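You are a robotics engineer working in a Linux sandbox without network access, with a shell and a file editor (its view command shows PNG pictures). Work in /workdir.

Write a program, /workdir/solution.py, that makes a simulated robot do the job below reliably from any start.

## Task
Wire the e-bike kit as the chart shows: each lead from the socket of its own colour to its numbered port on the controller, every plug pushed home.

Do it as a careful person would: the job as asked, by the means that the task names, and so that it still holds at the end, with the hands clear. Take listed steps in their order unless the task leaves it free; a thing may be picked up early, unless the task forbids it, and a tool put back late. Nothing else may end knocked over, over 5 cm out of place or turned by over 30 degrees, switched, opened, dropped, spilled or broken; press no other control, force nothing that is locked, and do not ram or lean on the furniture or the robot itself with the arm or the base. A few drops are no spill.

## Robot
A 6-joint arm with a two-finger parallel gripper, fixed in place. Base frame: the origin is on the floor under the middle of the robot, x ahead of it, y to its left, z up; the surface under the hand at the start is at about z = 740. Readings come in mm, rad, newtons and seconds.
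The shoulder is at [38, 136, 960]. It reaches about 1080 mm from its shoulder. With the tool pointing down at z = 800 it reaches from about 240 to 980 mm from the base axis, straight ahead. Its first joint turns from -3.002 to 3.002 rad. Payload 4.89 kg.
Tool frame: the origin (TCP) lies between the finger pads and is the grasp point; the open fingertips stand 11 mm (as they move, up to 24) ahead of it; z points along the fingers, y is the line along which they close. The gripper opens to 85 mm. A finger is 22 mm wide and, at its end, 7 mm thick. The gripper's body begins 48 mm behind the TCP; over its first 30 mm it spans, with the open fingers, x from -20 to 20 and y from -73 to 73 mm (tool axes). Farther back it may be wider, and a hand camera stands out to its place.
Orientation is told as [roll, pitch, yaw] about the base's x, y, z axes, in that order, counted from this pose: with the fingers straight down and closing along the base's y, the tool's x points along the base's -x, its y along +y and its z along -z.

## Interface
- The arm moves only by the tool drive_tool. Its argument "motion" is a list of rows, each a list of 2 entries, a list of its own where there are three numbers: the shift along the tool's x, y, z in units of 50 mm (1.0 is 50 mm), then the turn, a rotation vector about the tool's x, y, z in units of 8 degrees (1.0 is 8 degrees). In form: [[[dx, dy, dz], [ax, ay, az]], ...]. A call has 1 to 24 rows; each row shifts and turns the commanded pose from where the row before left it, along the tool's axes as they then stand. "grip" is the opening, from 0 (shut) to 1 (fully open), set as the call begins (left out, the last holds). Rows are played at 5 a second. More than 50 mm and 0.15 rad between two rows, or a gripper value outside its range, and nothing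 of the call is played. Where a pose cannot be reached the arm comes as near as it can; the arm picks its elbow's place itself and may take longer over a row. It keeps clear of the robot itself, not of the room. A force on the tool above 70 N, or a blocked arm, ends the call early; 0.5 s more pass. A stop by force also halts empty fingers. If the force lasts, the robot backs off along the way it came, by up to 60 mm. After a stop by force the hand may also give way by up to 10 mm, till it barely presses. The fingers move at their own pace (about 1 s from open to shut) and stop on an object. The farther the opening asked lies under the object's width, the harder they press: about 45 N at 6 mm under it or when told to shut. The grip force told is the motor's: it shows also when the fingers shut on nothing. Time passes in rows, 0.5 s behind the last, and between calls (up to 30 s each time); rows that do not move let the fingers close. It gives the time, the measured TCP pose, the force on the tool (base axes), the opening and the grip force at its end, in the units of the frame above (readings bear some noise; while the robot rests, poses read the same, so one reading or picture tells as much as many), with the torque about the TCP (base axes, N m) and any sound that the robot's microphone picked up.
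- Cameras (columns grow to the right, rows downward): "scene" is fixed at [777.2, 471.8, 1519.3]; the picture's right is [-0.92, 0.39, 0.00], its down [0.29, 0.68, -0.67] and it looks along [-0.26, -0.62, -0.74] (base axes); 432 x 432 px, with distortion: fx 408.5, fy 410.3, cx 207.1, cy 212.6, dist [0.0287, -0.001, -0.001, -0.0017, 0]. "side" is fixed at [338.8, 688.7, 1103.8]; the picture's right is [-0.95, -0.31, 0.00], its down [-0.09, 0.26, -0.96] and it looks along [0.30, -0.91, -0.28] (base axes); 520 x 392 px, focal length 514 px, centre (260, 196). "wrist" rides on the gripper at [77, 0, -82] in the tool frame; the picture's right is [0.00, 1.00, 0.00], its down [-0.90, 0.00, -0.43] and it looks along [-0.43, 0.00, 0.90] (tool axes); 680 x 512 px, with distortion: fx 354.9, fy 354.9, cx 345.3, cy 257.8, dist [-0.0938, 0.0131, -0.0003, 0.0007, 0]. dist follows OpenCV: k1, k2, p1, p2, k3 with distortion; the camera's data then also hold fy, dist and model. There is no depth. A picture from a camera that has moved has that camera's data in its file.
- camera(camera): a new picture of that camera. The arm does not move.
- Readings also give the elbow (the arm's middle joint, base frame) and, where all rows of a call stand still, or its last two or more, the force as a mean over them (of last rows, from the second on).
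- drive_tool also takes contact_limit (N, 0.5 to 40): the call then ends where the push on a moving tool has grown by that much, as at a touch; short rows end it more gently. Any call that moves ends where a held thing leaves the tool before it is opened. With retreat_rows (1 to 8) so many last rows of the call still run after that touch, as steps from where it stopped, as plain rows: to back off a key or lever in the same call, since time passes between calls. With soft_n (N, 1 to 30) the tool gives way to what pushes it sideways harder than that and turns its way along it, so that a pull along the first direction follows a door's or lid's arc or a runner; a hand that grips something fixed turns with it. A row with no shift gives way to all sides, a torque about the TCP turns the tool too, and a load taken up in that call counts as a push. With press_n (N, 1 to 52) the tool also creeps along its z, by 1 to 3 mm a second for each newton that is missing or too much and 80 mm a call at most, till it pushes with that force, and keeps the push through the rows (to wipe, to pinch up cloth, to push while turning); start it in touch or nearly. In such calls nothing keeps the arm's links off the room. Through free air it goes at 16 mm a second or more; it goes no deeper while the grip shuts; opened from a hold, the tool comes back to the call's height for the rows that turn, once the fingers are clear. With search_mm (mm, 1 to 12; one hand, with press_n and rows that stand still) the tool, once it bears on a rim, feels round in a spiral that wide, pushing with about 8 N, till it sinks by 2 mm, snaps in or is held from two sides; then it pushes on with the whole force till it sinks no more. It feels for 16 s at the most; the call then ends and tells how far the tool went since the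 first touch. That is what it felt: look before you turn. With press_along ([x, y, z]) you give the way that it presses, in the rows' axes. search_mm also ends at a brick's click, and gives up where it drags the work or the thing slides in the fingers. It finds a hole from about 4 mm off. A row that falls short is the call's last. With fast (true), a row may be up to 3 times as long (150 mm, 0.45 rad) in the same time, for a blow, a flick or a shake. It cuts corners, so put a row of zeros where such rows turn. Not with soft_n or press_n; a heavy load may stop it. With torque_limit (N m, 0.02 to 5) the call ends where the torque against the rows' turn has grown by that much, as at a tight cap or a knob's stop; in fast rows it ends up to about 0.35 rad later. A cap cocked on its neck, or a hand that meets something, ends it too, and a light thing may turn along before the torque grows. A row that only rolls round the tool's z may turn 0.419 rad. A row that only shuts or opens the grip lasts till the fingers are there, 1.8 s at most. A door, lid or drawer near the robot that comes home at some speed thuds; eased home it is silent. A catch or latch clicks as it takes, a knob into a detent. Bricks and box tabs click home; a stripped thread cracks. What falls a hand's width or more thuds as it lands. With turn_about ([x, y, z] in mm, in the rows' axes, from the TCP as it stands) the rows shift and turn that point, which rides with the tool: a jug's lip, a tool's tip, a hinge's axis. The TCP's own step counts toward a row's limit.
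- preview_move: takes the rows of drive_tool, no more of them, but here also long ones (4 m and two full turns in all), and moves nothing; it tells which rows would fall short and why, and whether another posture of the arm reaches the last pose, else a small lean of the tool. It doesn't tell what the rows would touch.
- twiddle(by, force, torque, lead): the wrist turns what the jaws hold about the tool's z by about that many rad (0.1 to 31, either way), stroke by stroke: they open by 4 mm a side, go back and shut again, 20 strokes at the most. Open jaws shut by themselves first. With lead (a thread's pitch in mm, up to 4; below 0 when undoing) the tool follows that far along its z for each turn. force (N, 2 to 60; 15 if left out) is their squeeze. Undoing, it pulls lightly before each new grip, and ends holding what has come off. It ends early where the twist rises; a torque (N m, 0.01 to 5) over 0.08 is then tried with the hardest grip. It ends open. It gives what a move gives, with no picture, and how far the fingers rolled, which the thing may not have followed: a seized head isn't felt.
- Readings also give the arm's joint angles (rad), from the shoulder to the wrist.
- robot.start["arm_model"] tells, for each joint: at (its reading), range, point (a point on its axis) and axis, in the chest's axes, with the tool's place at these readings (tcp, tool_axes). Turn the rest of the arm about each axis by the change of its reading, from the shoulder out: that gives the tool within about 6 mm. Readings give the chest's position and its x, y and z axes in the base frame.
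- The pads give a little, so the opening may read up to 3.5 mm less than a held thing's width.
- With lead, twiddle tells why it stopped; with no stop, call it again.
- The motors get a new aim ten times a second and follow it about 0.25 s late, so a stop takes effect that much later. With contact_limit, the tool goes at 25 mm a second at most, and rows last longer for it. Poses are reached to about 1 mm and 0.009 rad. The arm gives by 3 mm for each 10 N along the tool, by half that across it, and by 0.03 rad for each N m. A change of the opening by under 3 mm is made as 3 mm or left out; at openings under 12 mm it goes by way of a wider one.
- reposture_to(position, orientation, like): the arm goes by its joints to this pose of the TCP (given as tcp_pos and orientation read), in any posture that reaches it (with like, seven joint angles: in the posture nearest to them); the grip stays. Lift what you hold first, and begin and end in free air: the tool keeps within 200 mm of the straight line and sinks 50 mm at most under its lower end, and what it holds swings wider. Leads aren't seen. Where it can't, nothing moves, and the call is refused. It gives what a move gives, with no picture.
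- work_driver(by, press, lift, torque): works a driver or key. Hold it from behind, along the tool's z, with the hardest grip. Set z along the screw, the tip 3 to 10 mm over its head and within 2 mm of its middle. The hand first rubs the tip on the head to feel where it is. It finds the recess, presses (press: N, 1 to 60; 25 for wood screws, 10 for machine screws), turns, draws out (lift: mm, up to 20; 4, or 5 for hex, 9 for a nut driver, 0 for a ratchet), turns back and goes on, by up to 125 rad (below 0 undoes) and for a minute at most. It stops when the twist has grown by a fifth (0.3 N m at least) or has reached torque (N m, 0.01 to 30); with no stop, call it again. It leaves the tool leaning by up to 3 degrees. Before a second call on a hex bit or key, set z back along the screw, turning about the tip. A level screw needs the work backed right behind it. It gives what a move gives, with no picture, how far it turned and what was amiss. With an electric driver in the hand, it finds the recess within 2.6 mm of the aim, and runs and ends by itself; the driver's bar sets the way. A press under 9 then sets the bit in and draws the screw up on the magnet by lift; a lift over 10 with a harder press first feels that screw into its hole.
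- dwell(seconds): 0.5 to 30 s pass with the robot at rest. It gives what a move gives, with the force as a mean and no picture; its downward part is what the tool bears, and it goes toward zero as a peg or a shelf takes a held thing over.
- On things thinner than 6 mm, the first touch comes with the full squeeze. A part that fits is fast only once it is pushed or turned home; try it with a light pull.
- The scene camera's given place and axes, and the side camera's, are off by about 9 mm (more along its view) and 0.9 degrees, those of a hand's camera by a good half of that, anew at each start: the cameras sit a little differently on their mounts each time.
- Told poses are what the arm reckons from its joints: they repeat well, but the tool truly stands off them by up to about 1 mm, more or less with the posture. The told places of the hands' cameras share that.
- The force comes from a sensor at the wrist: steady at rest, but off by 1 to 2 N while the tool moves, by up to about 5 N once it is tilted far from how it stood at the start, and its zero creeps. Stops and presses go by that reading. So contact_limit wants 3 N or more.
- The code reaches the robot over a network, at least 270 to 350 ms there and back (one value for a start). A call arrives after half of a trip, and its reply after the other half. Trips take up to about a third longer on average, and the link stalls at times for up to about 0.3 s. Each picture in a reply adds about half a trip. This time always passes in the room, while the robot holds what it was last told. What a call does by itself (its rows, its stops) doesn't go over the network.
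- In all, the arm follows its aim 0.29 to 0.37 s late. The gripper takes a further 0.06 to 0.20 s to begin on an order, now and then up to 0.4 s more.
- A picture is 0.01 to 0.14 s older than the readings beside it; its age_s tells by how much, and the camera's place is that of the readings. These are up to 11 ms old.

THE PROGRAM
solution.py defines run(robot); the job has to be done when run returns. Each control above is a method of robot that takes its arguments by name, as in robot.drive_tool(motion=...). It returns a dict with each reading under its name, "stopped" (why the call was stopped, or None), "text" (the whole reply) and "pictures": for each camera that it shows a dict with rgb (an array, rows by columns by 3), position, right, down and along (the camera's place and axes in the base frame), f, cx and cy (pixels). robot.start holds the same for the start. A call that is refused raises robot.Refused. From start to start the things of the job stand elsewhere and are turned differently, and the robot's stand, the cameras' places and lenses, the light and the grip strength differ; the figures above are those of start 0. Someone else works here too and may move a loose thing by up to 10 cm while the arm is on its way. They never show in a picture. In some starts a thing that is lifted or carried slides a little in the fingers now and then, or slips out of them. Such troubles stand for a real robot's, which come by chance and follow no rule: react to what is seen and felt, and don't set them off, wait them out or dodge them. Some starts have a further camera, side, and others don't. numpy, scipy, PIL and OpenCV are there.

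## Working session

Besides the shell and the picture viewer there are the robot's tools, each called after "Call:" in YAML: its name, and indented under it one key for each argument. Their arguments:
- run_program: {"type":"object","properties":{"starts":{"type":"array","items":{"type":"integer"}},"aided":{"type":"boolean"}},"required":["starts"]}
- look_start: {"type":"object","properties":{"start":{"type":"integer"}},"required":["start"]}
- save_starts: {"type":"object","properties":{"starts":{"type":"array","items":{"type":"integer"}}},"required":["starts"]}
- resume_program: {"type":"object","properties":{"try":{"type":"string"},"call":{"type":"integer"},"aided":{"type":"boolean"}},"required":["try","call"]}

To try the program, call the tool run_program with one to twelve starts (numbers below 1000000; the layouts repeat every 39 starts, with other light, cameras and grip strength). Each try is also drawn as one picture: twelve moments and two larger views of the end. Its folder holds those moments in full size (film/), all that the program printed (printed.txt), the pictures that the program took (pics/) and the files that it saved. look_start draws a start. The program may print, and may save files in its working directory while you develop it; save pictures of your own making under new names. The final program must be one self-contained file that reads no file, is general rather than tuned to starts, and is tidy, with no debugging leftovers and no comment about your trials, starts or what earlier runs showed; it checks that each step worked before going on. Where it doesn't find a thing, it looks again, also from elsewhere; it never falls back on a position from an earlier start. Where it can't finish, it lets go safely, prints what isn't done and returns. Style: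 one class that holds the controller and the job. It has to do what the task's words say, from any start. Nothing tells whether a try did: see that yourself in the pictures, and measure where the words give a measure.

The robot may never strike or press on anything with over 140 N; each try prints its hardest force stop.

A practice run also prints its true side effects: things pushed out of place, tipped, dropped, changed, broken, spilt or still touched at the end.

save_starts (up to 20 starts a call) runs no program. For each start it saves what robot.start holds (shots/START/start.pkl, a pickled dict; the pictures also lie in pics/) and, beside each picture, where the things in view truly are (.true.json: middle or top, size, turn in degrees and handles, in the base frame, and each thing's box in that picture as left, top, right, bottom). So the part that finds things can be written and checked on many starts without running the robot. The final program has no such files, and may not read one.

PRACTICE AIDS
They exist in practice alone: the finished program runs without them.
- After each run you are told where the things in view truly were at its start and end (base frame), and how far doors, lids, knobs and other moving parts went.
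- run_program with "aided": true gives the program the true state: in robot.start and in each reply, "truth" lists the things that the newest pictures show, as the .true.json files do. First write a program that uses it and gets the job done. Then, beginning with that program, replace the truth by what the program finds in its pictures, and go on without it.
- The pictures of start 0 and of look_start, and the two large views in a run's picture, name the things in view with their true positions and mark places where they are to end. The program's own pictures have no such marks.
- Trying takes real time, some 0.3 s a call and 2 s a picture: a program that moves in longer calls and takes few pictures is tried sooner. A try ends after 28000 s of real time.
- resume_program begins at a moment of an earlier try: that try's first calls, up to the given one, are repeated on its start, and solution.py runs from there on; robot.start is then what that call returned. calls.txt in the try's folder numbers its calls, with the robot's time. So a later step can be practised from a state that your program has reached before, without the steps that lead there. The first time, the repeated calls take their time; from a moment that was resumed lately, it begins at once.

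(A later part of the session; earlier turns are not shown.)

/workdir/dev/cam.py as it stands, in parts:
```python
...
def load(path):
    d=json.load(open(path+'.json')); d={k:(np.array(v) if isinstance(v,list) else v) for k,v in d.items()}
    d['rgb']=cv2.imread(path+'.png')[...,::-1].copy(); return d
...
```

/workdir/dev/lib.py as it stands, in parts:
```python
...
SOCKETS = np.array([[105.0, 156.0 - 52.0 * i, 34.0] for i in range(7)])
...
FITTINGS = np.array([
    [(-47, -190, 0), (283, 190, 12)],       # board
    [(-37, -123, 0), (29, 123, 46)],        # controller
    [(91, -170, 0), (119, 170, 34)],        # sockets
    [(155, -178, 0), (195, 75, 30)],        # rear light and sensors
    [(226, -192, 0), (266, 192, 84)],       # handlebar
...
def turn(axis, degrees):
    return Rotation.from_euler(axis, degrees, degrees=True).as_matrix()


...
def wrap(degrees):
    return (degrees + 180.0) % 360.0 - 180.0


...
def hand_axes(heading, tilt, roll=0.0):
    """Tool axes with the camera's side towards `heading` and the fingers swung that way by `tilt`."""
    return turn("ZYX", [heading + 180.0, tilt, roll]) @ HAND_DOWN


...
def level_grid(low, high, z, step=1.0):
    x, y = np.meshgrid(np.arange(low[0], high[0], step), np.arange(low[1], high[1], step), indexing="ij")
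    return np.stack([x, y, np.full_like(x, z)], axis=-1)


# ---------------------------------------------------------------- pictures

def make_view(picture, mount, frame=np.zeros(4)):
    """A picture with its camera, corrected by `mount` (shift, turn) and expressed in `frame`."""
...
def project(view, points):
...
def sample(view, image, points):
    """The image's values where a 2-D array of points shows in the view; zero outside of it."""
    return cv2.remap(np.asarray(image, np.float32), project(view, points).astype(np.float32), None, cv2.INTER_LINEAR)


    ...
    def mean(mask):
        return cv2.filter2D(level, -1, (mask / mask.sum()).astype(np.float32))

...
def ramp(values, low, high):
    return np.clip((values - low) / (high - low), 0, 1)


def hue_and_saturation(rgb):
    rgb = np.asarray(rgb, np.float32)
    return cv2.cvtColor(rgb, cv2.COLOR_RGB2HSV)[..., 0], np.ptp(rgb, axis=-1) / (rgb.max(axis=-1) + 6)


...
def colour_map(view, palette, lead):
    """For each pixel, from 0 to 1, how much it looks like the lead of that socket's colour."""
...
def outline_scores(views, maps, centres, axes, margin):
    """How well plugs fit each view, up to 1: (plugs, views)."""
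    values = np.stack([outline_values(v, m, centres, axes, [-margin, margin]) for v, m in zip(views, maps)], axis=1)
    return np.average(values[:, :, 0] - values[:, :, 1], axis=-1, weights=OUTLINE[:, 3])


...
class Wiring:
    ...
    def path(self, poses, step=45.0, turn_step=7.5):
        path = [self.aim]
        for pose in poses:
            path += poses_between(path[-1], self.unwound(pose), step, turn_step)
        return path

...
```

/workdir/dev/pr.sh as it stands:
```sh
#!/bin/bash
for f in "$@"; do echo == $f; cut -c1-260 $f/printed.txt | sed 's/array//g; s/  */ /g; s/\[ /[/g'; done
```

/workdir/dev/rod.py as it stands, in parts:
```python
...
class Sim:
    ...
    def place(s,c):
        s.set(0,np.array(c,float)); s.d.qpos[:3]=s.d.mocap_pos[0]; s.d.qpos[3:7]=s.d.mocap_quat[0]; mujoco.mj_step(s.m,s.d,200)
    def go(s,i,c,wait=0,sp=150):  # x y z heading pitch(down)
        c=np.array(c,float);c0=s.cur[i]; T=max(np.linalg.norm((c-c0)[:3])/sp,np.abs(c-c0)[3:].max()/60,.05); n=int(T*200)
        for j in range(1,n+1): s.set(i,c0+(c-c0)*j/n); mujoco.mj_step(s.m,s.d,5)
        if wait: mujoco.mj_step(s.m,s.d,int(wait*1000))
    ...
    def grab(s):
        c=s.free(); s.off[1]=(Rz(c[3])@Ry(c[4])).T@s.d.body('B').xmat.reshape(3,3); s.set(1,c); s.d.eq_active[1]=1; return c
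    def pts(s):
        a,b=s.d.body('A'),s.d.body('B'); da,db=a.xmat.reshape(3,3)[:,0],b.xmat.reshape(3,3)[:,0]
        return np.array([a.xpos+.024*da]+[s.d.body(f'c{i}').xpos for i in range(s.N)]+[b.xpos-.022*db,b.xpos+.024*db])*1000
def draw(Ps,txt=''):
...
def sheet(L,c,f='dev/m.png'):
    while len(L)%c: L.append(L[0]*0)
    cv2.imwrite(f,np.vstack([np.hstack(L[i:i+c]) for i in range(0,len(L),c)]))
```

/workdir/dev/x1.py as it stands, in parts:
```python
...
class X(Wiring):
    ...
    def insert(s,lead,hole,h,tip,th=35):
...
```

View /workdir/dev/m.png

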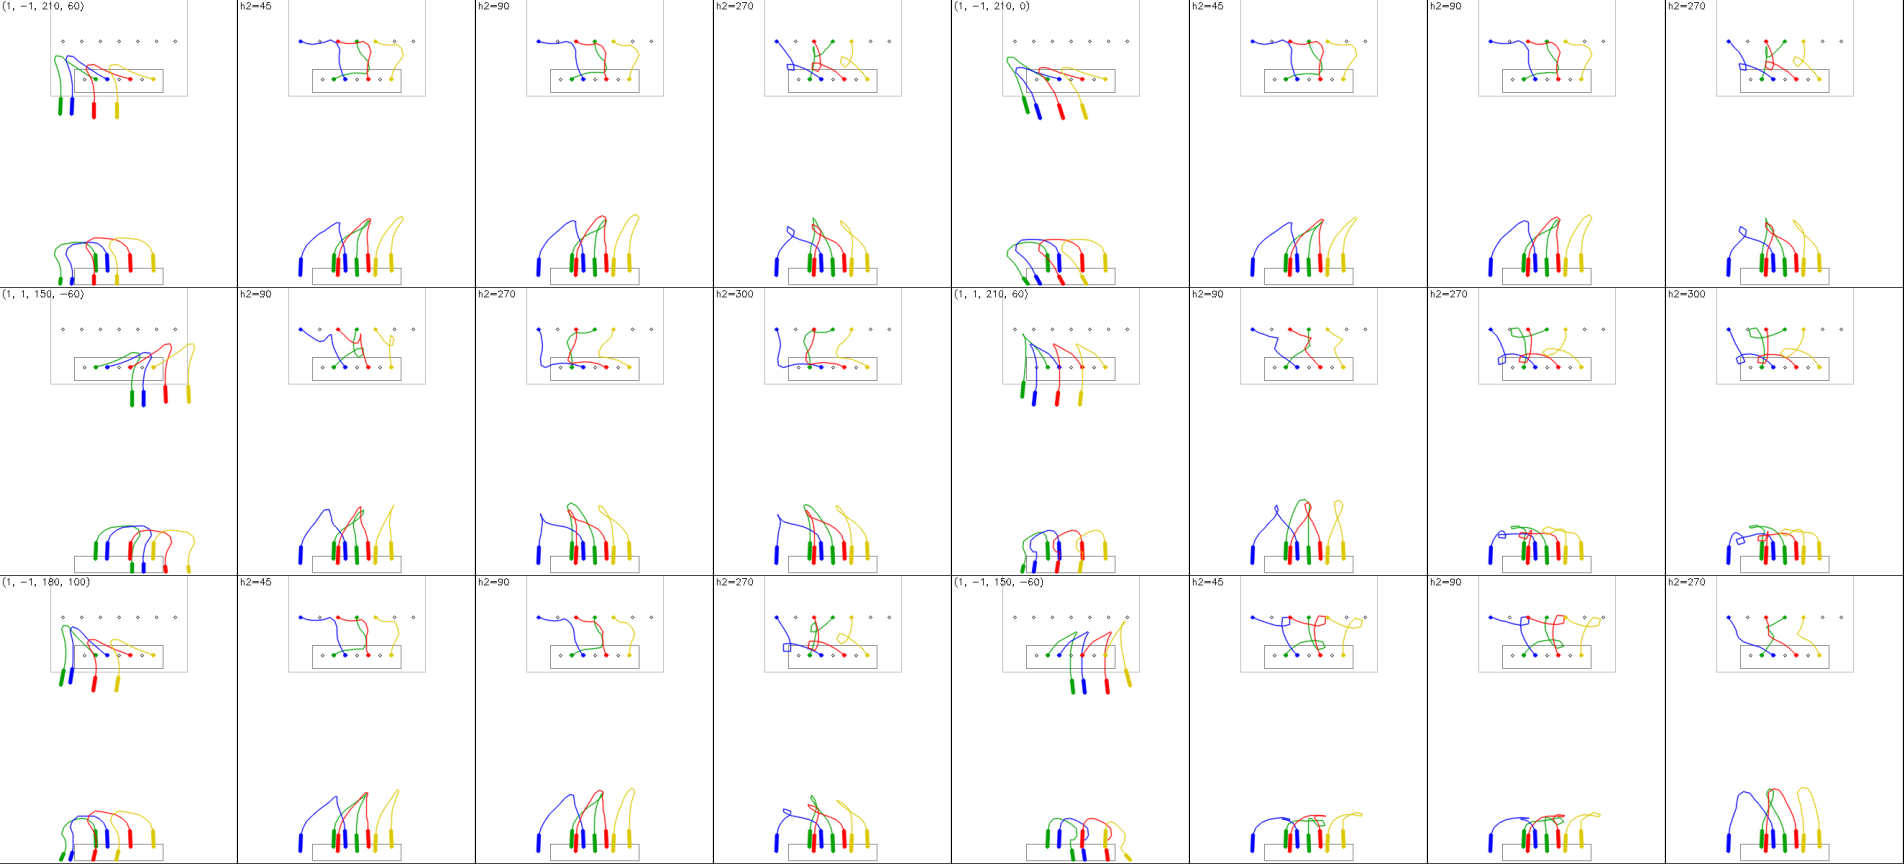

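```bash
cd /workdir && cat > dev/rod4.py <<'E'
import sys,time,copy; sys.path.insert(0,'dev')
from rod import *
from multiprocessing import Pool
np.set_printoptions(precision=0,suppress=True,linewidth=200)
SY=[104,0,156,-104,52,-156,-52]
def job(a):
    side,h0,h1,lx,ly,vx,vy,H2=a; A=[];Bs={h:[] for h in H2};fs=[]
    for i in (1,2,4,6):
        py=96-32*i; L=np.array([lx,py+ly]); P=np.array([vx,py+vy])
        s=Sim(.009,.007,side,kt=1,fl=.05); s.place([-300,py,6,h0,0]); s.go(0,[*L,315,h0,45],.5)
        s.go(0,[*L,255,h0,35]); s.go(0,[*(L+P)/2,155,h0,50]); s.go(0,[*P,100,h0,90]);s.go(0,[*P,95,h1,90]); s.go(0,[0,py,85,h1,90]); s.go(0,[0,py,61,h1,90],.5); A.append(s.pts())
        c=s.grab(); fs.append(c-[0,py,0,0,0]); d0=copy.copy(s.d)
        if c[3]<0: c[3]+=360
        for h in Bs:
            s.d=copy.copy(d0); s.cur[1]=c
            s.go(1,c+[0,0,50,0,0]); s.go(1,[c[0]/2,py,225,c[3],15]); s.go(1,[40,(SY[i]+py)/2,240,h,30]); s.go(1,[105,SY[i],178,h,90]); s.go(1,[105,SY[i],49,h,90],1); Bs[h].append(s.pts())
    print(a[:7],*fs,flush=True)
    return [draw(A,str(a[:7]))]+[draw(Bs[h],f'h2={h}') for h in Bs]
jobs=eval(sys.argv[1])
with Pool(2) as p: L=sum(p.map(job,jobs),[])
sheet([cv2.resize(i,None,fx=.8,fy=.8,interpolation=cv2.INTER_AREA) for i in L],6)
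E
time python3 dev/rod4.py "[(1,90,155,-190,-60,-60,0,(260,)),(-1,90,155,-190,-60,-60,0,(260,)),(1,90,155,-190,30,-60,20,(260,)),(1,50,155,-150,30,-60,20,(260,)),(-1,50,155,-150,30,-60,20,(260,)),(-1,270,205,-190,60,-60,0,(260,))]"; cat dev/reach.py | head -40; ls shots | head -50 | tr '\n' ' '; ls shots/0 shots/0/pics
```

```text
(1, 90, 155, -190, -60, -60, 0) [-162. -115.    9. -170.   18.] [-162. -115.    9. -170.   18.] [-162. -115.    9. -170.   18.] [-162. -115.    9. -170.   18.]
(-1, 90, 155, -190, -60, -60, 0) [ -89.  -88.   14. -159.   34.] [ -89.  -88.   14. -159.   34.] [ -89.  -88.   14. -159.   34.] [ -61.  -75.    8. -154.   15.]
(1, 90, 155, -190, 30, -60, 20) [-178.  -49.    9.  166.   18.] [-178.  -49.    9.  166.   18.] [-178.  -49.    9.  166.   18.] [-178.  -49.    9.  166.   18.]
(1, 50, 155, -150, 30, -60, 20) [-183.  -25.    9.  160.   18.] [-183.  -25.    9.  160.   18.] [-183.  -25.    9.  160.   18.] [-183.  -25.    9.  160.   18.]
(-1, 50, 155, -150, 30, -60, 20) [ -88.  -26.   15. -177.   37.] [ -88.  -26.   15. -177.   37.] [ -88.  -26.   15. -177.   37.] [ -62.  -30.    8. -178.   15.]
(-1, 270, 205, -190, 60, -60, 0) [-162.  115.    9.  170.   18.] [-162.  115.    9.  170.   18.] [-162.  115.    9.  170.   18.] [-162.  115.    9.  170.   18.]
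import sys; sys.path.insert(0,'dev')
from lib import *
import json,pickle
st=pickle.load(open('shots/0/start.pkl','rb')); arm=arm_build(st); print(arm)
for s in (0,7,9):
    st=pickle.load(open(f'shots/{s}/start.pkl','rb'))
    print(arm_posture(arm,np.array(st['tcp_pos']),Rotation.from_euler('xyz',st['orientation']).as_matrix()@HAND_DOWN),np.degrees(st['joint angles']))
for s in range(39):
    T=json.load(open(f'shots/{s}/pics/000_scene.true.json'))['things']; o=f'{s} '
    for c,dy in (('white',-90),('purple',90)):
      for t in T:
        if t['name']==c+' plug':
            r=[]
            for tilt in (55,45,0,-20):
                R=hand_axes(t['yaw']+dy,tilt); p=np.r_[t['centre'][:2],740]-R@[-11*np.sign(tilt),0,23.5]; P=arm_posture(arm,p,R); r.append(int(P.spare))
                if tilt==55: y=int(P.joints[:,1].min())
            o+=f"{c[0]}{r}"+(f'y{y} ' if dy>0 else ' ')
    print(o)
0 1 10 11 12 13 14 15 16 17 18 19 2 20 21 22 23 24 25 26 27 28 29 3 30 31 32 33 34 35 36 37 38 4 5 6 7 8 9 shots/0:
pics
start.pkl

shots/0/pics:
000_scene.json
000_scene.png
000_scene.true.json
000_side.json
000_side.png
000_side.true.json
000_wrist.json
000_wrist.png
000_wrist.true.json
real	1m8.343s
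user	2m14.226s
sys	0m0.111s
```

View /workdir/dev/m.png

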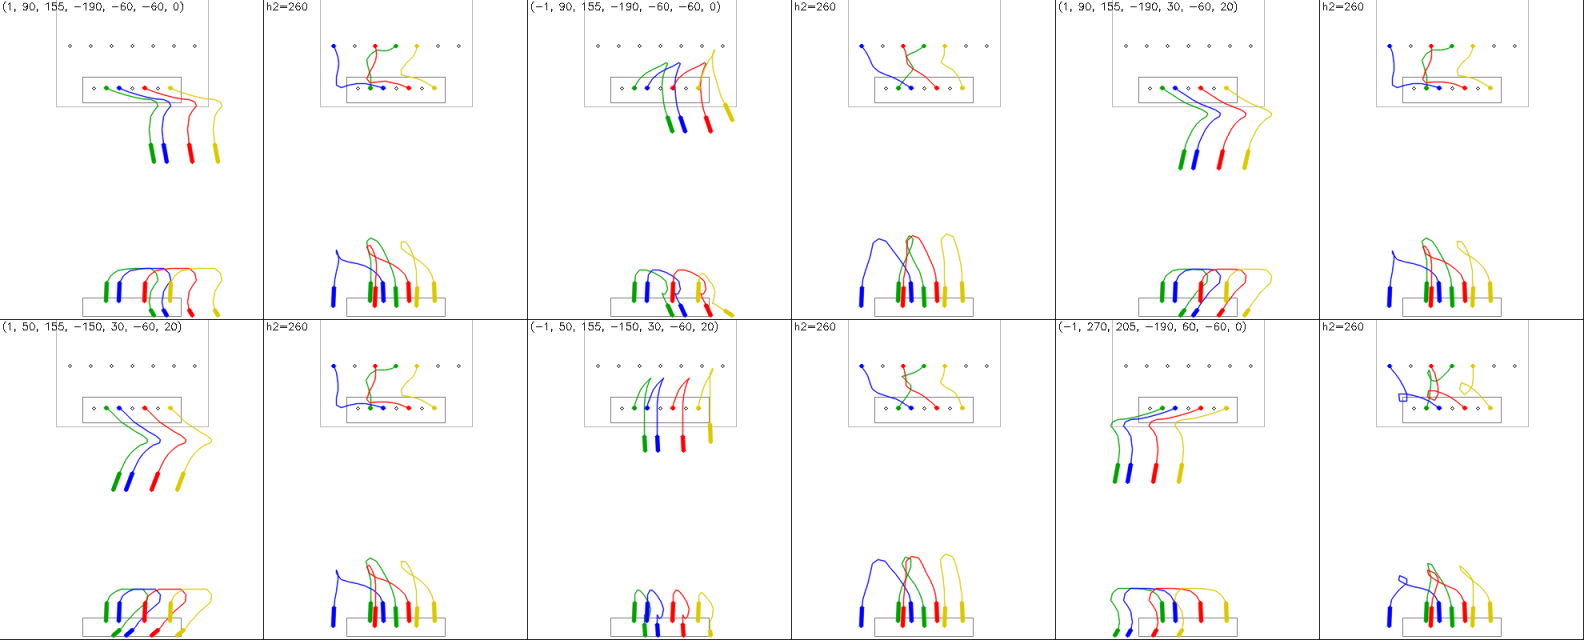

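```bash
cd /workdir && cat dev/t_see.py | head -30; python3 -c "
import json
T=json.load(open('shots/0/pics/000_scene.true.json')); print(T.keys()); [print(t) for t in T['things']]"
```

```text
import sys,time; sys.path.insert(0,'dev')
from lib import *
import pickle,json
np.set_printoptions(precision=2,suppress=True,linewidth=200)
N='red green purple blue white yellow orange'.split()
W=[]
for s in (0,7,9,13,20,22,35,38):
    mount,frame,pics=pickle.load(open(f'runs/008_start{s}/log.pkl','rb'))
    V=[make_view(p,mount,frame) for p in pics]; pal=read_palette(V[1:6]); print(s,pal)
    for k in (0,12,13):
        m=colour_map(V[k],pal,4); W.append(np.hstack([V[k].rgb[...,::-1],np.dstack([m*255]*3).astype(np.uint8)]))
cv2.imwrite('dev/m.png',cv2.resize(np.vstack([np.hstack(W[i:i+3]) for i in range(0,24,3)]),None,fx=.45,fy=.45,interpolation=cv2.INTER_AREA))
dict_keys(['time_s', 'things'])
{'name': 'red lead', 'centre': [392.0, -414.0, 743.0], 'corners': [[370.0, -474.0, 742.0], [399.0, -476.0, 742.0], [423.0, -344.0, 746.0], [383.0, -338.0, 746.0]], 'top_z': 746.0, 'box': [200, 126, 225, 155]}
{'name': 'red plug', 'centre': [387.0, -317.0, 746.0], 'size': [11.0, 11.0, 48.0], 'yaw': -8.0, 'tilt': 90, 'foot_top_z': [740.0, 751.0], 'box': [224, 153, 230, 165]}
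{'name': 'red plug', 'centre': [426.0, -323.0, 746.0], 'size': [11.0, 11.0, 48.0], 'yaw': -8.0, 'tilt': 90, 'foot_top_z': [740.0, 751.0], 'box': [210, 155, 217, 168]}
{'name': 'green lead', 'centre': [617.0, 155.0, 743.0], 'corners': [[591.0, 84.0, 746.0], [630.0, 80.0, 746.0], [634.0, 216.0, 742.0], [605.0, 217.0, 742.0]], 'top_z': 746.0, 'box': [200, 303, 242, 374]}
{'name': 'green plug', 'centre': [589.0, 62.0, 746.0], 'size': [11.0, 11.0, 48.0], 'yaw': -4.0, 'tilt': 90, 'foot_top_z': [740.0, 751.0], 'box': [210, 285, 220, 305]}
{'name': 'green plug', 'centre': [629.0, 59.0, 746.0], 'size': [11.0, 11.0, 48.0], 'yaw': -4.0, 'tilt': 90, 'foot_top_z': [740.0, 751.0], 'box': [193, 290, 202, 309]}
{'name': 'purple lead', 'centre': [681.0, -532.0, 743.0], 'corners': [[657.0, -586.0, 742.0], [691.0, -591.0, 742.0], [707.0, -461.0, 746.0], [667.0, -458.0, 746.0]], 'top_z': 746.0, 'box': [96, 127, 117, 156]}
{'name': 'purple plug', 'centre': [669.0, -436.0, 746.0], 'size': [11.0, 11.0, 48.0], 'yaw': -4.0, 'tilt': 90, 'foot_top_z': [740.0, 751.0], 'box': [116, 153, 122, 165]}
{'name': 'purple plug', 'centre': [708.0, -439.0, 746.0], 'size': [11.0, 11.0, 48.0], 'yaw': -4.0, 'tilt': 90, 'foot_top_z': [740.0, 751.0], 'box': [101, 156, 107, 168]}
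{'name': 'blue lead', 'centre': [425.0, 48.0, 743.0], 'corners': [[409.0, 105.0, 742.0], [407.0, -26.0, 746.0], [447.0, -24.0, 746.0], [442.0, 104.0, 742.0]], 'top_z': 746.0, 'box': [256, 238, 300, 290]}
{'name': 'blue plug', 'centre': [408.0, -47.0, 746.0], 'size': [11.0, 11.0, 48.0], 'yaw': 2.0, 'tilt': 90, 'foot_top_z': [740.0, 751.0], 'box': [261, 223, 272, 238]}
{'name': 'blue plug', 'centre': [448.0, -46.0, 746.0], 'size': [11.0, 11.0, 48.0], 'yaw': 2.0, 'tilt': 90, 'foot_top_z': [740.0, 751.0], 'box': [247, 228, 258, 244]}
{'name': 'white lead', 'centre': [771.0, 188.0, 743.0], 'corners': [[756.0, 248.0, 742.0], [750.0, 115.0, 746.0], [789.0, 113.0, 746.0], [785.0, 250.0, 742.0]], 'top_z': 746.0, 'box': [128, 346, 172, 427]}
{'name': 'white plug', 'centre': [749.0, 93.0, 746.0], 'size': [11.0, 11.0, 48.0], 'yaw': -1.0, 'tilt': 90, 'foot_top_z': [740.0, 751.0], 'box': [142, 324, 152, 347]}
{'name': 'white plug', 'centre': [789.0, 92.0, 746.0], 'size': [11.0, 11.0, 48.0], 'yaw': -1.0, 'tilt': 90, 'foot_top_z': [740.0, 751.0], 'box': [122, 331, 131, 354]}
{'name': 'yellow lead', 'centre': [671.0, 217.0, 743.0], 'corners': [[649.0, 275.0, 742.0], [664.0, 141.0, 746.0], [703.0, 148.0, 746.0], [675.0, 278.0, 742.0]], 'top_z': 746.0, 'box': [179, 341, 234, 416]}
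```

```bash
cd /workdir && cat > dev/lay.py <<'E'
import sys; sys.path.insert(0,'dev')
from lib import *
import json,pickle
N='red green purple blue white yellow orange'.split()
C=dict(zip(N,[(0,0,255),(0,160,0),(160,0,160),(255,0,0),(120,120,120),(0,200,220),(0,120,255)]))
H=[0,130,280,225,None,48,25]
L=[];F={}
for s in range(39):
    st=pickle.load(open(f'shots/{s}/start.pkl','rb')); v=make_view(st['pictures']['scene'],np.zeros(6))
    g=level_grid((400,-500),(1100,300),774,2); im=sample(v,v.rgb,g); h,sat=hue_and_saturation(im)
    M=[None if a is None else cv2.blur((ramp(sat,.35,.55)*ramp(abs(wrap(h-a)),28 if a>100 else 14,8)).astype(np.float32),(11,11)) for a in H]
    best=(0,)
    for yaw in range(-30,31,2):
        o=(SOCKETS@turn('z',yaw).T/2).round().astype(int)
        S=sum(np.roll(m,(-o[i,0],-o[i,1]),(0,1)) for i,m in enumerate(M) if m is not None)
        if S.max()>best[0]: best=(S.max(),np.r_[g[np.unravel_index(S.argmax(),S.shape)][:2],740,yaw])
    f=F[s]=best[1]; T={}
    for c in ('scene','side','wrist'):
        try:
            for t in json.load(open(f'shots/{s}/pics/000_{c}.true.json'))['things']: T[(t['name'],tuple(t['centre']))]=t
        except FileNotFoundError: pass
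    im=np.full((190,270,3),255,np.uint8); K=lambda p:(np.array(p)-f[:3])@turn('z',f[3]); P=lambda p:(int(135-p[1]*.25),int(95-p[0]*.25))
    for b in FITTINGS[:3]: cv2.rectangle(im,P(b[0]),P(b[1]),(150,150,150))
    for t in T.values():
        n,k=t['name'].split()[:2]
        if k=='plug': cv2.circle(im,P(K(t['centre'])),3,C[n],-1)
        elif k=='lead': cv2.polylines(im,[np.array([P(K(c)) for c in t['corners']])],True,C[n],1,16)
    cv2.putText(im,f'{s} {f[[0,1,3]].astype(int)} {best[0]:.1f}',(2,12),0,.4,(0,0,0)); im[-1]=im[:,-1]=0; L.append(im)
pickle.dump(F,open('dev/frames.pkl','wb'))
while len(L)%6: L.append(L[0]*0)
cv2.imwrite('dev/m.png',np.vstack([np.hstack(L[i:i+6]) for i in range(0,len(L),6)]))
E
python3 dev/lay.py
```

```text
(no output)
```

View /workdir/dev/m.png

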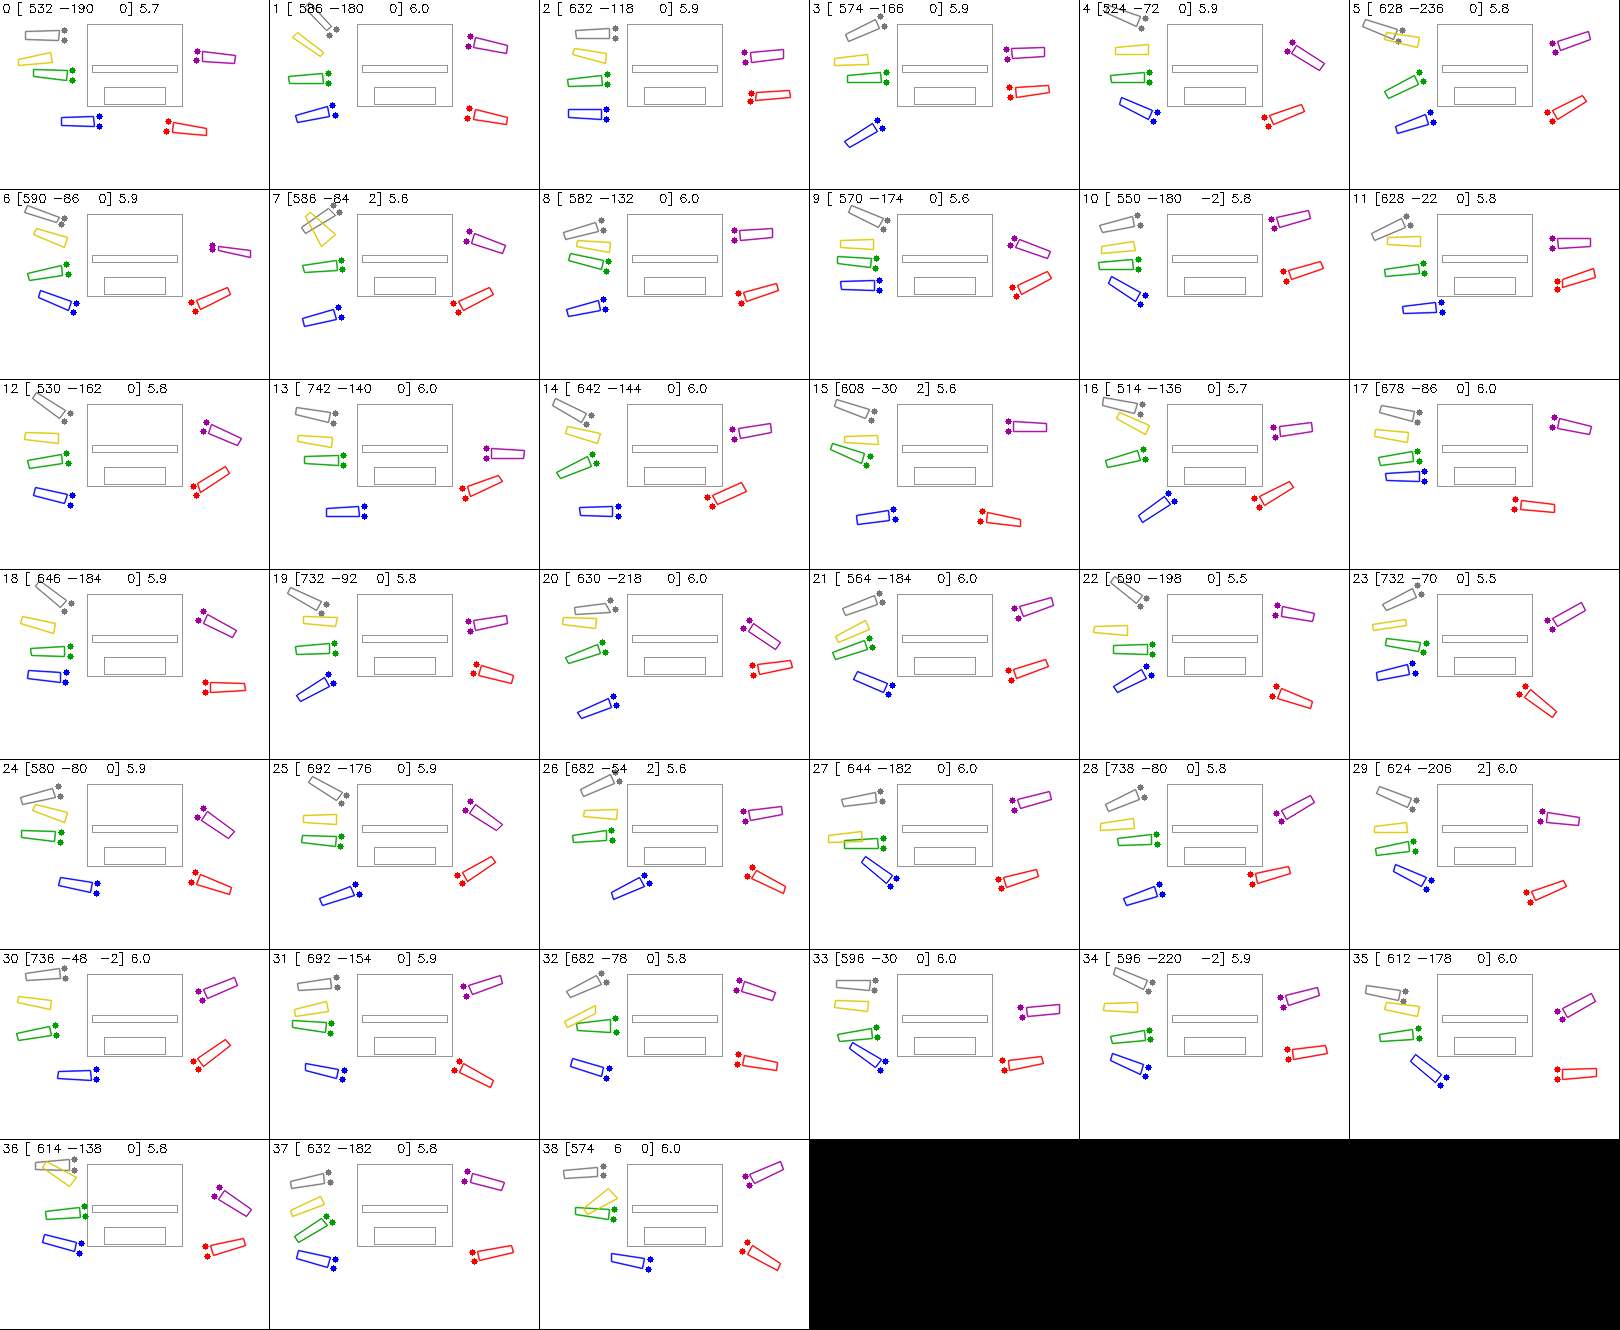

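```bash
cd /workdir && cat > dev/hand_data.py <<'E'
import sys,glob; sys.path.insert(0,'dev')
from lib import *
import pickle
np.set_printoptions(precision=1,suppress=True,linewidth=200)
def data(pat):
  for f in sorted(glob.glob(pat+'/log.pkl')):
    for e in pickle.load(open(f,'rb')):
        if e['tag'][:4]!='over': continue
        lead=int(e['tag'].split()[1]); v=make_view(e['pic'],e['mount'],e['frame']); v.pose=e['pose']; tr=None
        if 'dither' in e:
            D=[min([np.r_[(np.array(c)-P[:3])@hand_axes(*P[3:]),t] for c,t in T],key=lambda a:np.linalg.norm(a[:3])) for P,T in e['dither'] if T]
            tr=np.mean(D,axis=0)
        yield f[9:-8],e,lead,v,tr
if __name__=='__main__':
  W=[]
  for n,e,lead,v,tr in data(sys.argv[1]):
    h=e['held']; ax=np.array([np.sin(np.radians(h.angle)),0,np.cos(np.radians(h.angle))]); lat=np.array([ax[2],0,-ax[0]]); P=v.pose; R=hand_axes(*P[3:])
    if tr is not None: d=tr[:3]-(h.tip-24*ax); print(n,e['tag'],'axial %.1f lat %.1f y %.1f tilt %.1f'%(d@ax,d@lat,d[1],tr[3]))
    c=project(v,P[:3]+R@[-4,0,23]).astype(int); im=(255*(v.rgb[c[1]-85:c[1]+85,c[0]-22:c[0]+22][...,::-1]/255)**.7).astype(np.uint8)
    W.append(cv2.resize(im,None,fx=2.2,fy=2.2,interpolation=cv2.INTER_CUBIC))
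  while len(W)%17: W.append(W[0]*0)
  cv2.imwrite('dev/m.png',np.vstack([np.hstack(W[i:i+17]) for i in range(0,len(W),17)]))
E
python3 dev/hand_data.py 'runs/010*'
```

```text
start0 over 1 0 axial 0.4 lat -0.4 y 0.0 tilt 1.0
start0 over 1 8 axial 0.1 lat -0.2 y 0.2 tilt 1.0
start0 over 3 1 axial 0.3 lat -0.5 y 0.0 tilt 5.0
start0 over 3 10 axial 0.1 lat -0.6 y 0.1 tilt 1.0
start0 over 0 2 axial 1.0 lat -0.1 y -0.0 tilt 5.0
start0 over 0 7 axial -0.3 lat 0.2 y -0.0 tilt 0.0
start0 over 2 4 axial 0.3 lat 0.2 y 0.0 tilt 4.0
start0 over 2 9 axial -0.6 lat 0.0 y 0.0 tilt 1.0
start0 over 4 6 axial -0.4 lat -0.4 y 0.1 tilt 3.0
start0 over 4 11 axial 0.1 lat -1.4 y -0.1 tilt 1.0
start13 over 1 0 axial 0.8 lat -0.2 y -0.1 tilt 5.0
start13 over 1 8 axial 0.2 lat 0.5 y -0.3 tilt 0.0
start13 over 3 1 axial 1.4 lat -0.1 y -0.3 tilt 1.0
start13 over 0 2 axial 0.7 lat -0.0 y -0.1 tilt 1.0
start13 over 0 7 axial -0.9 lat 0.4 y -0.5 tilt 0.0
start13 over 2 4 axial 1.1 lat -0.9 y -0.2 tilt 1.0
start13 over 4 6 axial 1.0 lat 0.0 y -0.3 tilt 0.0
start2 over 1 0 axial 1.2 lat -0.5 y -0.4 tilt 1.0
start2 over 1 8 axial 0.2 lat -1.1 y -0.3 tilt 1.0
start2 over 3 1 axial 1.3 lat -0.5 y -0.2 tilt 1.0
start2 over 3 1 axial 0.0 lat -0.5 y -0.3 tilt 1.0
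start2 over 3 10 axial 0.9 lat -0.6 y -0.4 tilt 0.0
start2 over 0 2 axial 1.5 lat -0.3 y -0.1 tilt 1.0
start2 over 0 7 axial 0.3 lat -0.8 y -0.5 tilt 1.0
start2 over 2 4 axial 0.9 lat -0.3 y -0.5 tilt 2.0
start2 over 2 9 axial 0.9 lat -1.2 y -0.0 tilt 1.5
start2 over 4 6 axial 2.1 lat -0.2 y -0.1 tilt 1.0
start2 over 4 11 axial 1.5 lat -1.8 y -0.3 tilt 0.0
start22 over 1 0 axial 0.5 lat 0.4 y 0.1 tilt 1.0
start22 over 1 8 axial -0.0 lat 0.0 y 0.1 tilt 1.0
start22 over 3 1 axial 0.8 lat 0.4 y 0.1 tilt 1.0
start22 over 3 10 axial 0.1 lat -0.1 y -0.0 tilt 1.0
start22 over 3 10 axial -0.1 lat -0.8 y 0.2 tilt 0.0
start22 over 0 2 axial 0.8 lat -0.3 y 0.1 tilt 1.0
start22 over 0 7 axial -0.0 lat -0.2 y 0.2 tilt 0.5
start22 over 2 4 axial 0.7 lat -0.0 y -0.2 tilt 0.0
start22 over 2 9 axial -0.0 lat 0.1 y 0.1 tilt 0.0
start22 over 4 6 axial 0.2 lat 0.1 y -0.1 tilt 0.0
start22 over 4 11 axial -3.1 lat -2.1 y 0.2 tilt 2.0
```

View /workdir/dev/m.png

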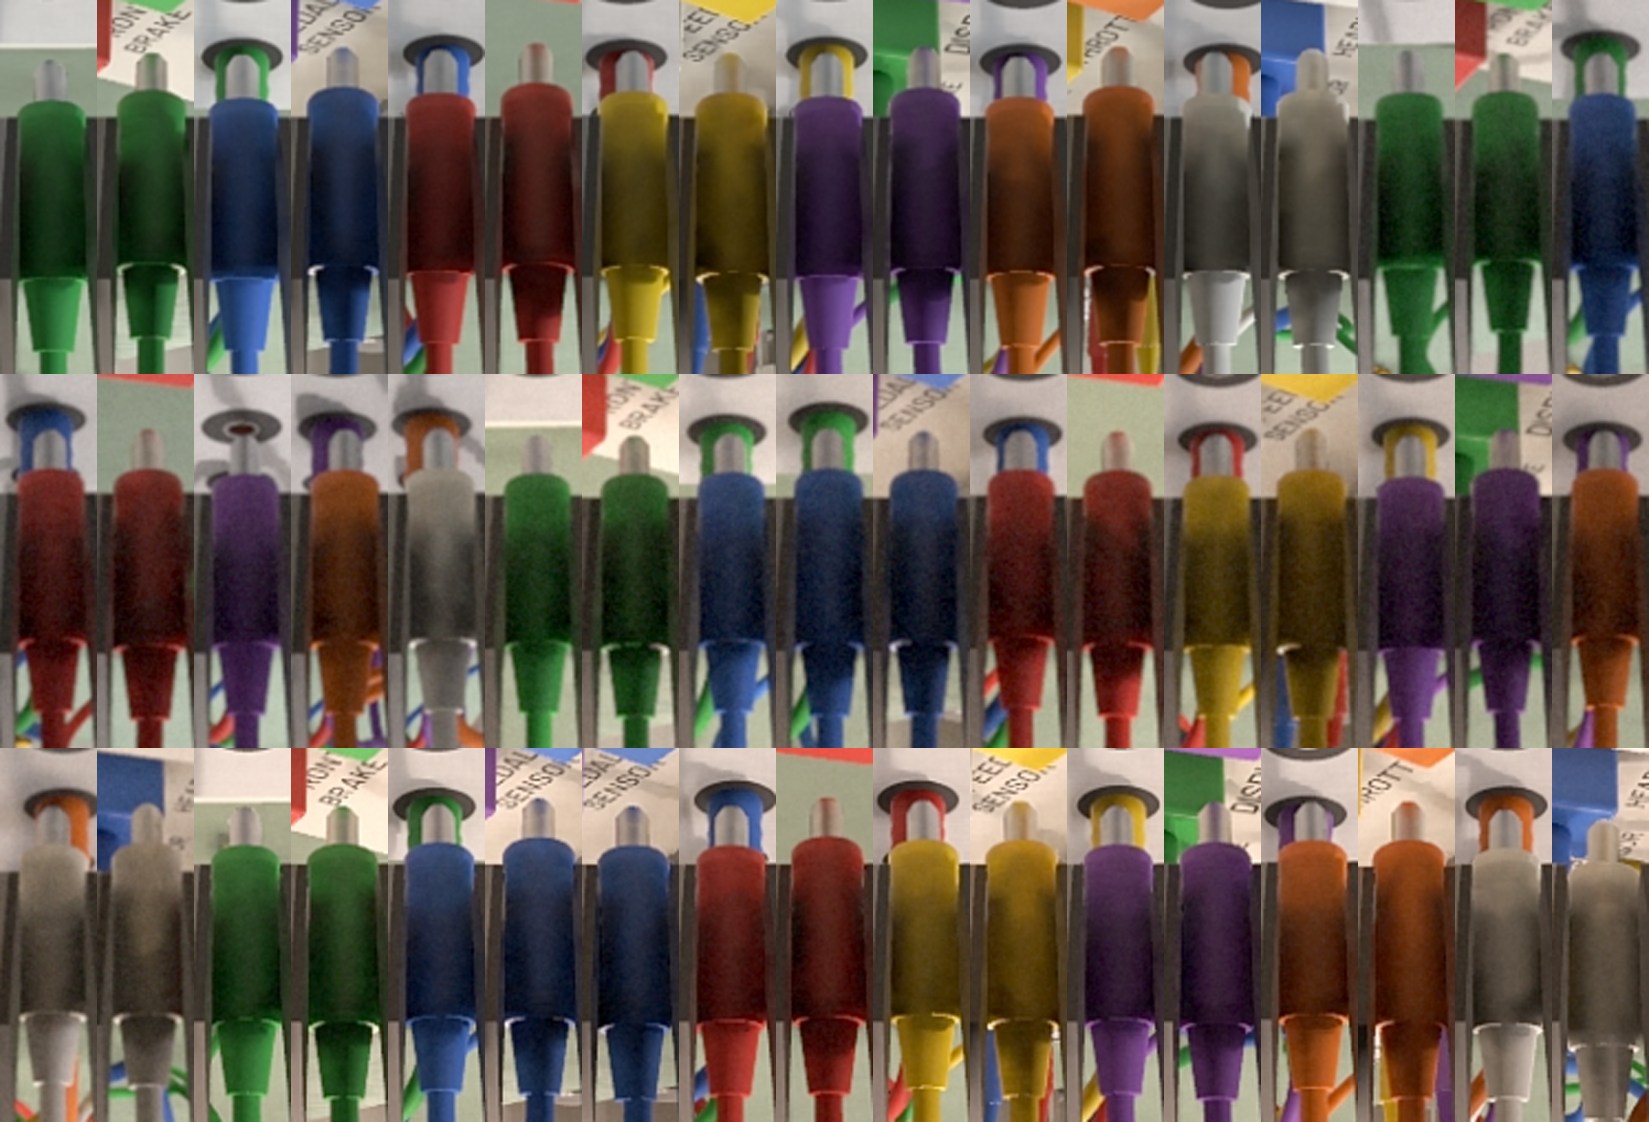

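```bash
cd /workdir && dev/pr.sh runs/010_start13 | grep -v "probe\|push\|ease" | sed -n 1,75p | cut -c1-170
```

```text
== runs/010_start13
[40 p7] [736.3 -129.9 739.9 -0.1] [-1.1 -0.8 2.2] [2 0 4 1 6 3 5]
[54 p10] green [82.6 236.3 5.5] h-92 p0 s0.94 [8. 8.] [42.7 237.2 5.5] h-92 p0 s0.93 [8. 8.] [([44.2, 236.0, 6.1], 90), ([83.2, 235.1, 6.1], 90)]
[54 p10] take [83.1 252.3 22.5 -91.9 55. 0. ] 19.0
[68 p10] held [9. 0. 42.8] 34.9 11.6
[90 p11] over 0 270.0 [([-163.8, 210.6, 12.1], 65), ([2.5, 98.9, 89.1], 5)]
[122 p13] green [-163.8 210.8 11.2] h176 p23 s0.98 [inf inf] [([-163.8, 210.6, 12.1], 65), ([0.5, 95.9, 60.1], 1)]
[122 p13] take [-154.6 210.2 30. 176.2 31.5 0. ] 19.0
[135 p13] held [11.7 0. 41. ] 34.8 12.0
lead for port 1: no way leads to the hole
[137 p13] lay
[154 p15] green [-141.8 181.4 12.6] h-171 p7 s0.97 [inf 8.] [([-141.7, 181.6, 13.1], 82), ([0.5, 95.9, 60.1], 1)]
[154 p15] take [-127.7 183.7 27.9 -170.8 48.3 0. ] 19.0
[168 p15] held [12.5 0. 40.2] 35.2 11.6
lead for port 1: no way leads to the hole
[170 p15] lay
[188 p17] green [-141.1 179.8 9.5] h-166 p11 s0.97 [inf 8.] [([-140.7, 179.6, 9.1], 77), ([0.5, 95.9, 60.1], 1)]
[188 p17] take [-128.5 182.9 25.8 -166.3 43.8 0. ] 19.0
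[201 p17] held [11.3 0. 40.3] 35.0 11.6
lead for port 1: the arm fell short of its aim
[213 p17] lay
[233 p19] green [-126.5 186.1 12.2] h-129 p22 s0.98 [17. 8.] [([-125.7, 185.6, 11.1], 65), ([0.5, 95.9, 60.1], 1)]
[241 p21] green [-126.1 186.4 11. ] h-129 p24 s0.99 [17. 8.] [([-125.7, 185.6, 11.1], 65), ([0.5, 95.9, 60.1], 1)]
[241 p21] take [-120.4 193.6 29.8 -128.5 31.3 0. ] 19.0
[255 p21] held [11.7 0. 40.9] 34.9 12.0
lead for port 1: no way leads to the hole
[257 p21] lay
[275 p23] green [-138. 178.6 10.5] h-131 p16 s0.98 [37. 8.] [([-137.7, 178.6, 10.1], 71), ([0.5, 95.9, 60.1], 1)]
[283 p25] green [-138.3 178.4 9.5] h-130 p19 s0.98 [36. 8.] [([-137.7, 178.6, 10.1], 71), ([0.5, 95.9, 60.1], 1)]
[283 p25] take [-131.3 186.6 27.4 -130.2 36.2 0. ] 19.0
[296 p25] held [8.9 0. 44.8] 34.9 11.6
[315 p26] over 8 295.0 [([107.5, 106.1, 79.1], 0), ([0.5, 95.9, 60.1], 1)]
[355 p29] blue [-116.2 154.4 5.5] h-85 p0 s0.99 [8. 8.] [-166. 150.2 5.5] h-87 p0 s0.99 [8. 8.] [([-164.6, 149.6, 6.1], 90), ([-115.6, 153.7, 6.1], 90)]
[355 p29] take [-117.6 170.3 22.5 -85. 55. 0. ] 19.0
[369 p29] held [9.1 0. 42.8] 35.0 11.6
[388 p30] over 1 270.0 [([-147.7, 165.6, 12.1], 65), ([2.5, 67.9, 89.1], 1)]
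[422 p32] blue [-146.5 166. 10.1] h-178 p15 s0.99 [8. 8.] [([-145.7, 165.6, 10.1], 74), ([0.5, 63.9, 60.1], 1)]
[422 p32] take [-134.6 166.5 27.3 -177.6 40. 0. ] 19.0
[435 p32] held [11.5 0. 41. ] 35.0 12.0
lead for port 2: no way leads to the hole
[437 p32] lay
[454 p34] blue [-140. 147.5 10.5] h-167 p15 s0.99 [8. 8.] [([-139.6, 147.6, 10.1], 74), ([0.5, 63.9, 60.1], 1)]
[454 p34] take [-128.3 150.1 27.6 -167.4 40.4 0. ] 19.0
[468 p34] held [12.8 0. 40.7] 35.3 11.6
lead for port 2: no way leads to the hole
[470 p34] lay
[487 p36] blue [-141. 147.6 9.9] h-167 p15 s0.99 [8. 8.] [([-140.6, 147.6, 10.1], 74), ([0.5, 63.9, 60.1], 1)]
[487 p36] take [-129.3 150.3 27.1 -167.2 40. 0. ] 19.0
[500 p36] held [11.6 0. 40.7] 35.0 11.6
lead for port 2: no way leads to the hole
[502 p36] lay
[520 p38] blue [-140.2 147.3 9.2] h-167 p16 s0.99 [8. 8.] [([-139.6, 146.6, 10.1], 73), ([0.5, 63.9, 60.1], 1)]
[520 p38] take [-128.8 149.8 26.5 -167.3 39.5 0. ] 19.0
[533 p38] held [11.8 0. 40.9] 34.9 12.0
lead for port 2: no way leads to the hole
[536 p38] lay
[553 p40] blue [-141.1 146.6 10.6] h-167 p15 s0.99 [8. 8.] [([-140.6, 146.6, 10.1], 73), ([0.5, 63.9, 60.1], 1)]
[553 p40] take [-129.6 149.2 27.8 -167.2 39.6 0. ] 19.0
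[566 p40] held [11.6 0. 40.6] 35.0 12.0
lead for port 2: no way leads to the hole
[568 p40] lay
[585 p42] blue [-141.3 147.6 9.7] h-167 p16 s0.99 [8. 8.] [([-140.6, 147.6, 10.1], 73), ([0.5, 63.9, 60.1], 1)]
[585 p42] take [-129.9 150.3 26.9 -166.8 39.4 0. ] 19.0
[599 p42] held [12.5 0. 39.9] 35.3 12.0
lead for port 2: no way leads to the hole
[601 p42] lay
[618 p44] blue [-140.2 147.3 10.5] h-166 p16 s1.00 [8. 8.] [([-139.6, 146.6, 10.1], 73), ([0.5, 63.9, 60.1], 1)]
[618 p44] take [-129. 150.1 27.9 -165.9 38.7 0. ] 19.0
[631 p44] held [11.5 0. 39.9] 35.2 12.0
lead for port 2: no way leads to the hole
[633 p44] lay
[650 p46] blue [-141.2 147.5 10.4] h-167 p16 s0.99 [8. 8.] [([-140.6, 147.6, 10.1], 73), ([0.5, 63.9, 60.1], 1)]
[650 p46] take [-129.8 150.1 27.7 -167.2 39.1 0. ] 19.0
[664 p46] held [11. 0. 41.] 35.0 12.0
lead for port 2: no way leads to the hole
```

```bash
cd /workdir && cat > dev/t_slide.py <<'E'
import sys; sys.path.insert(0,'dev')
from hand_data import *
for n,e,lead,v,tr in data(sys.argv[1]):
    h=e['held']; ax=np.array([np.sin(np.radians(h.angle)),0,np.cos(np.radians(h.angle))]); lat=np.array([ax[2],0,-ax[0]]); P=v.pose; R=hand_axes(*P[3:])
    S=np.arange(-15,15,.25); C=P[:3]+(h.tip+(S[:,None]-24)*ax)@R.T; o=[]
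    for l in range(7):
        m=colour_map(v,e['pal'],l)
        sc=np.mean([outline_scores([v],[m],C,np.tile(R@ax,(len(S),1)),mg)[:,0] for mg in (.4,.9,1.5)],axis=0); o.append((sc.max(),S[sc.argmax()]))
    print(n,e['tag'],'%.2f %.1f'%o[lead],'other %.2f'%max(a[0] for i,a in enumerate(o) if i!=lead),'' if tr is None else 'true %.1f'%((tr[:3]-(h.tip-24*ax))@ax),end=' | ')
E
python3 dev/t_slide.py 'runs/010*'
```

```text
start0 over 1 0 0.77 -0.2 other 0.00 true 0.4 | start0 over 1 8 0.76 -0.8 other 0.21 true 0.1 | start0 over 3 1 0.80 0.2 other 0.30 true 0.3 | start0 over 3 10 0.78 -0.8 other 0.09 true 0.1 | start0 over 0 2 0.74 0.8 other 0.23 true 1.0 | start0 over 0 7 0.74 -0.2 other 0.01 true -0.3 | start0 over 5 3 0.78 0.2 other 0.17  | start0 over 5 12 0.69 0.0 other 0.10  | start0 over 2 4 0.75 -0.2 other 0.30 true 0.3 | start0 over 2 9 0.73 -1.0 other 0.02 true -0.6 | start0 over 6 5 0.69 -0.2 other 0.24  | start0 over 6 13 0.67 -0.2 other 0.17  | start0 over 4 6 0.27 -0.2 other 0.13 true -0.4 | start0 over 4 11 0.36 -0.5 other 0.06 true 0.1 | start13 over 1 0 0.77 0.8 other 0.04 true 0.8 | start13 over 1 8 0.79 -0.2 other 0.03 true 0.2 | start13 over 3 1 0.76 0.8 other 0.31 true 1.4 | start13 over 0 2 0.76 0.2 other 0.31 true 0.7 | start13 over 0 7 0.77 -1.0 other 0.02 true -0.9 | start13 over 2 4 0.79 0.5 other 0.11 true 1.1 | start13 over 6 5 0.65 0.2 other 0.28  | start13 over 4 6 0.32 -0.5 other 0.25 true 1.0 | start2 over 1 0 0.80 -0.5 other 0.01 true 1.2 | start2 over 1 8 0.74 -1.5 other 0.08 true 0.2 | start2 over 3 1 0.75 -0.2 other 0.32 true 1.3 | start2 over 3 1 0.76 -1.2 other 0.30 true 0.0 | start2 over 3 10 0.73 -1.2 other 0.09 true 0.9 | start2 over 0 2 0.76 0.0 other 0.27 true 1.5 | start2 over 0 7 0.74 -1.5 other 0.05 true 0.3 | start2 over 5 3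 0.73 -0.2 other 0.26  | start2 over 5 12 0.68 -0.8 other 0.21  | start2 over 2 4 0.75 -0.5 other 0.30 true 0.9 | start2 over 2 9 0.66 -1.2 other 0.05 true 0.9 | start2 over 6 5 0.71 0.5 other 0.20  | start2 over 4 6 0.28 7.2 other 0.18 true 2.1 | start2 over 4 11 0.30 -0.8 other 0.11 true 1.5 | start22 over 1 0 0.83 0.0 other 0.00 true 0.5 | start22 over 1 8 0.82 -1.0 other 0.17 true -0.0 | start22 over 3 1 0.79 0.0 other 0.29 true 0.8 | start22 over 3 10 0.78 -0.8 other 0.14 true 0.1 | start22 over 3 10 0.77 -1.5 other 0.17 true -0.1 | start22 over 0 2 0.78 0.0 other 0.26 true 0.8 | start22 over 0 7 0.74 -1.0 other 0.02 true -0.0 | start22 over 5 3 0.66 0.0 other 0.32  | start22 over 5 12 0.77 -1.2 other 0.07  | start22 over 2 4 0.74 0.0 other 0.33 true 0.7 | start22 over 2 9 0.80 -0.8 other 0.11 true -0.0 | start22 over 6 5 0.62 0.5 other 0.18  | start22 over 6 13 0.66 -1.0 other 0.13  | start22 over 4 6 0.30 -0.2 other 0.33 true 0.2 | start22 over 4 11 0.23 14.0 other 0.05 true -3.1 | 
```

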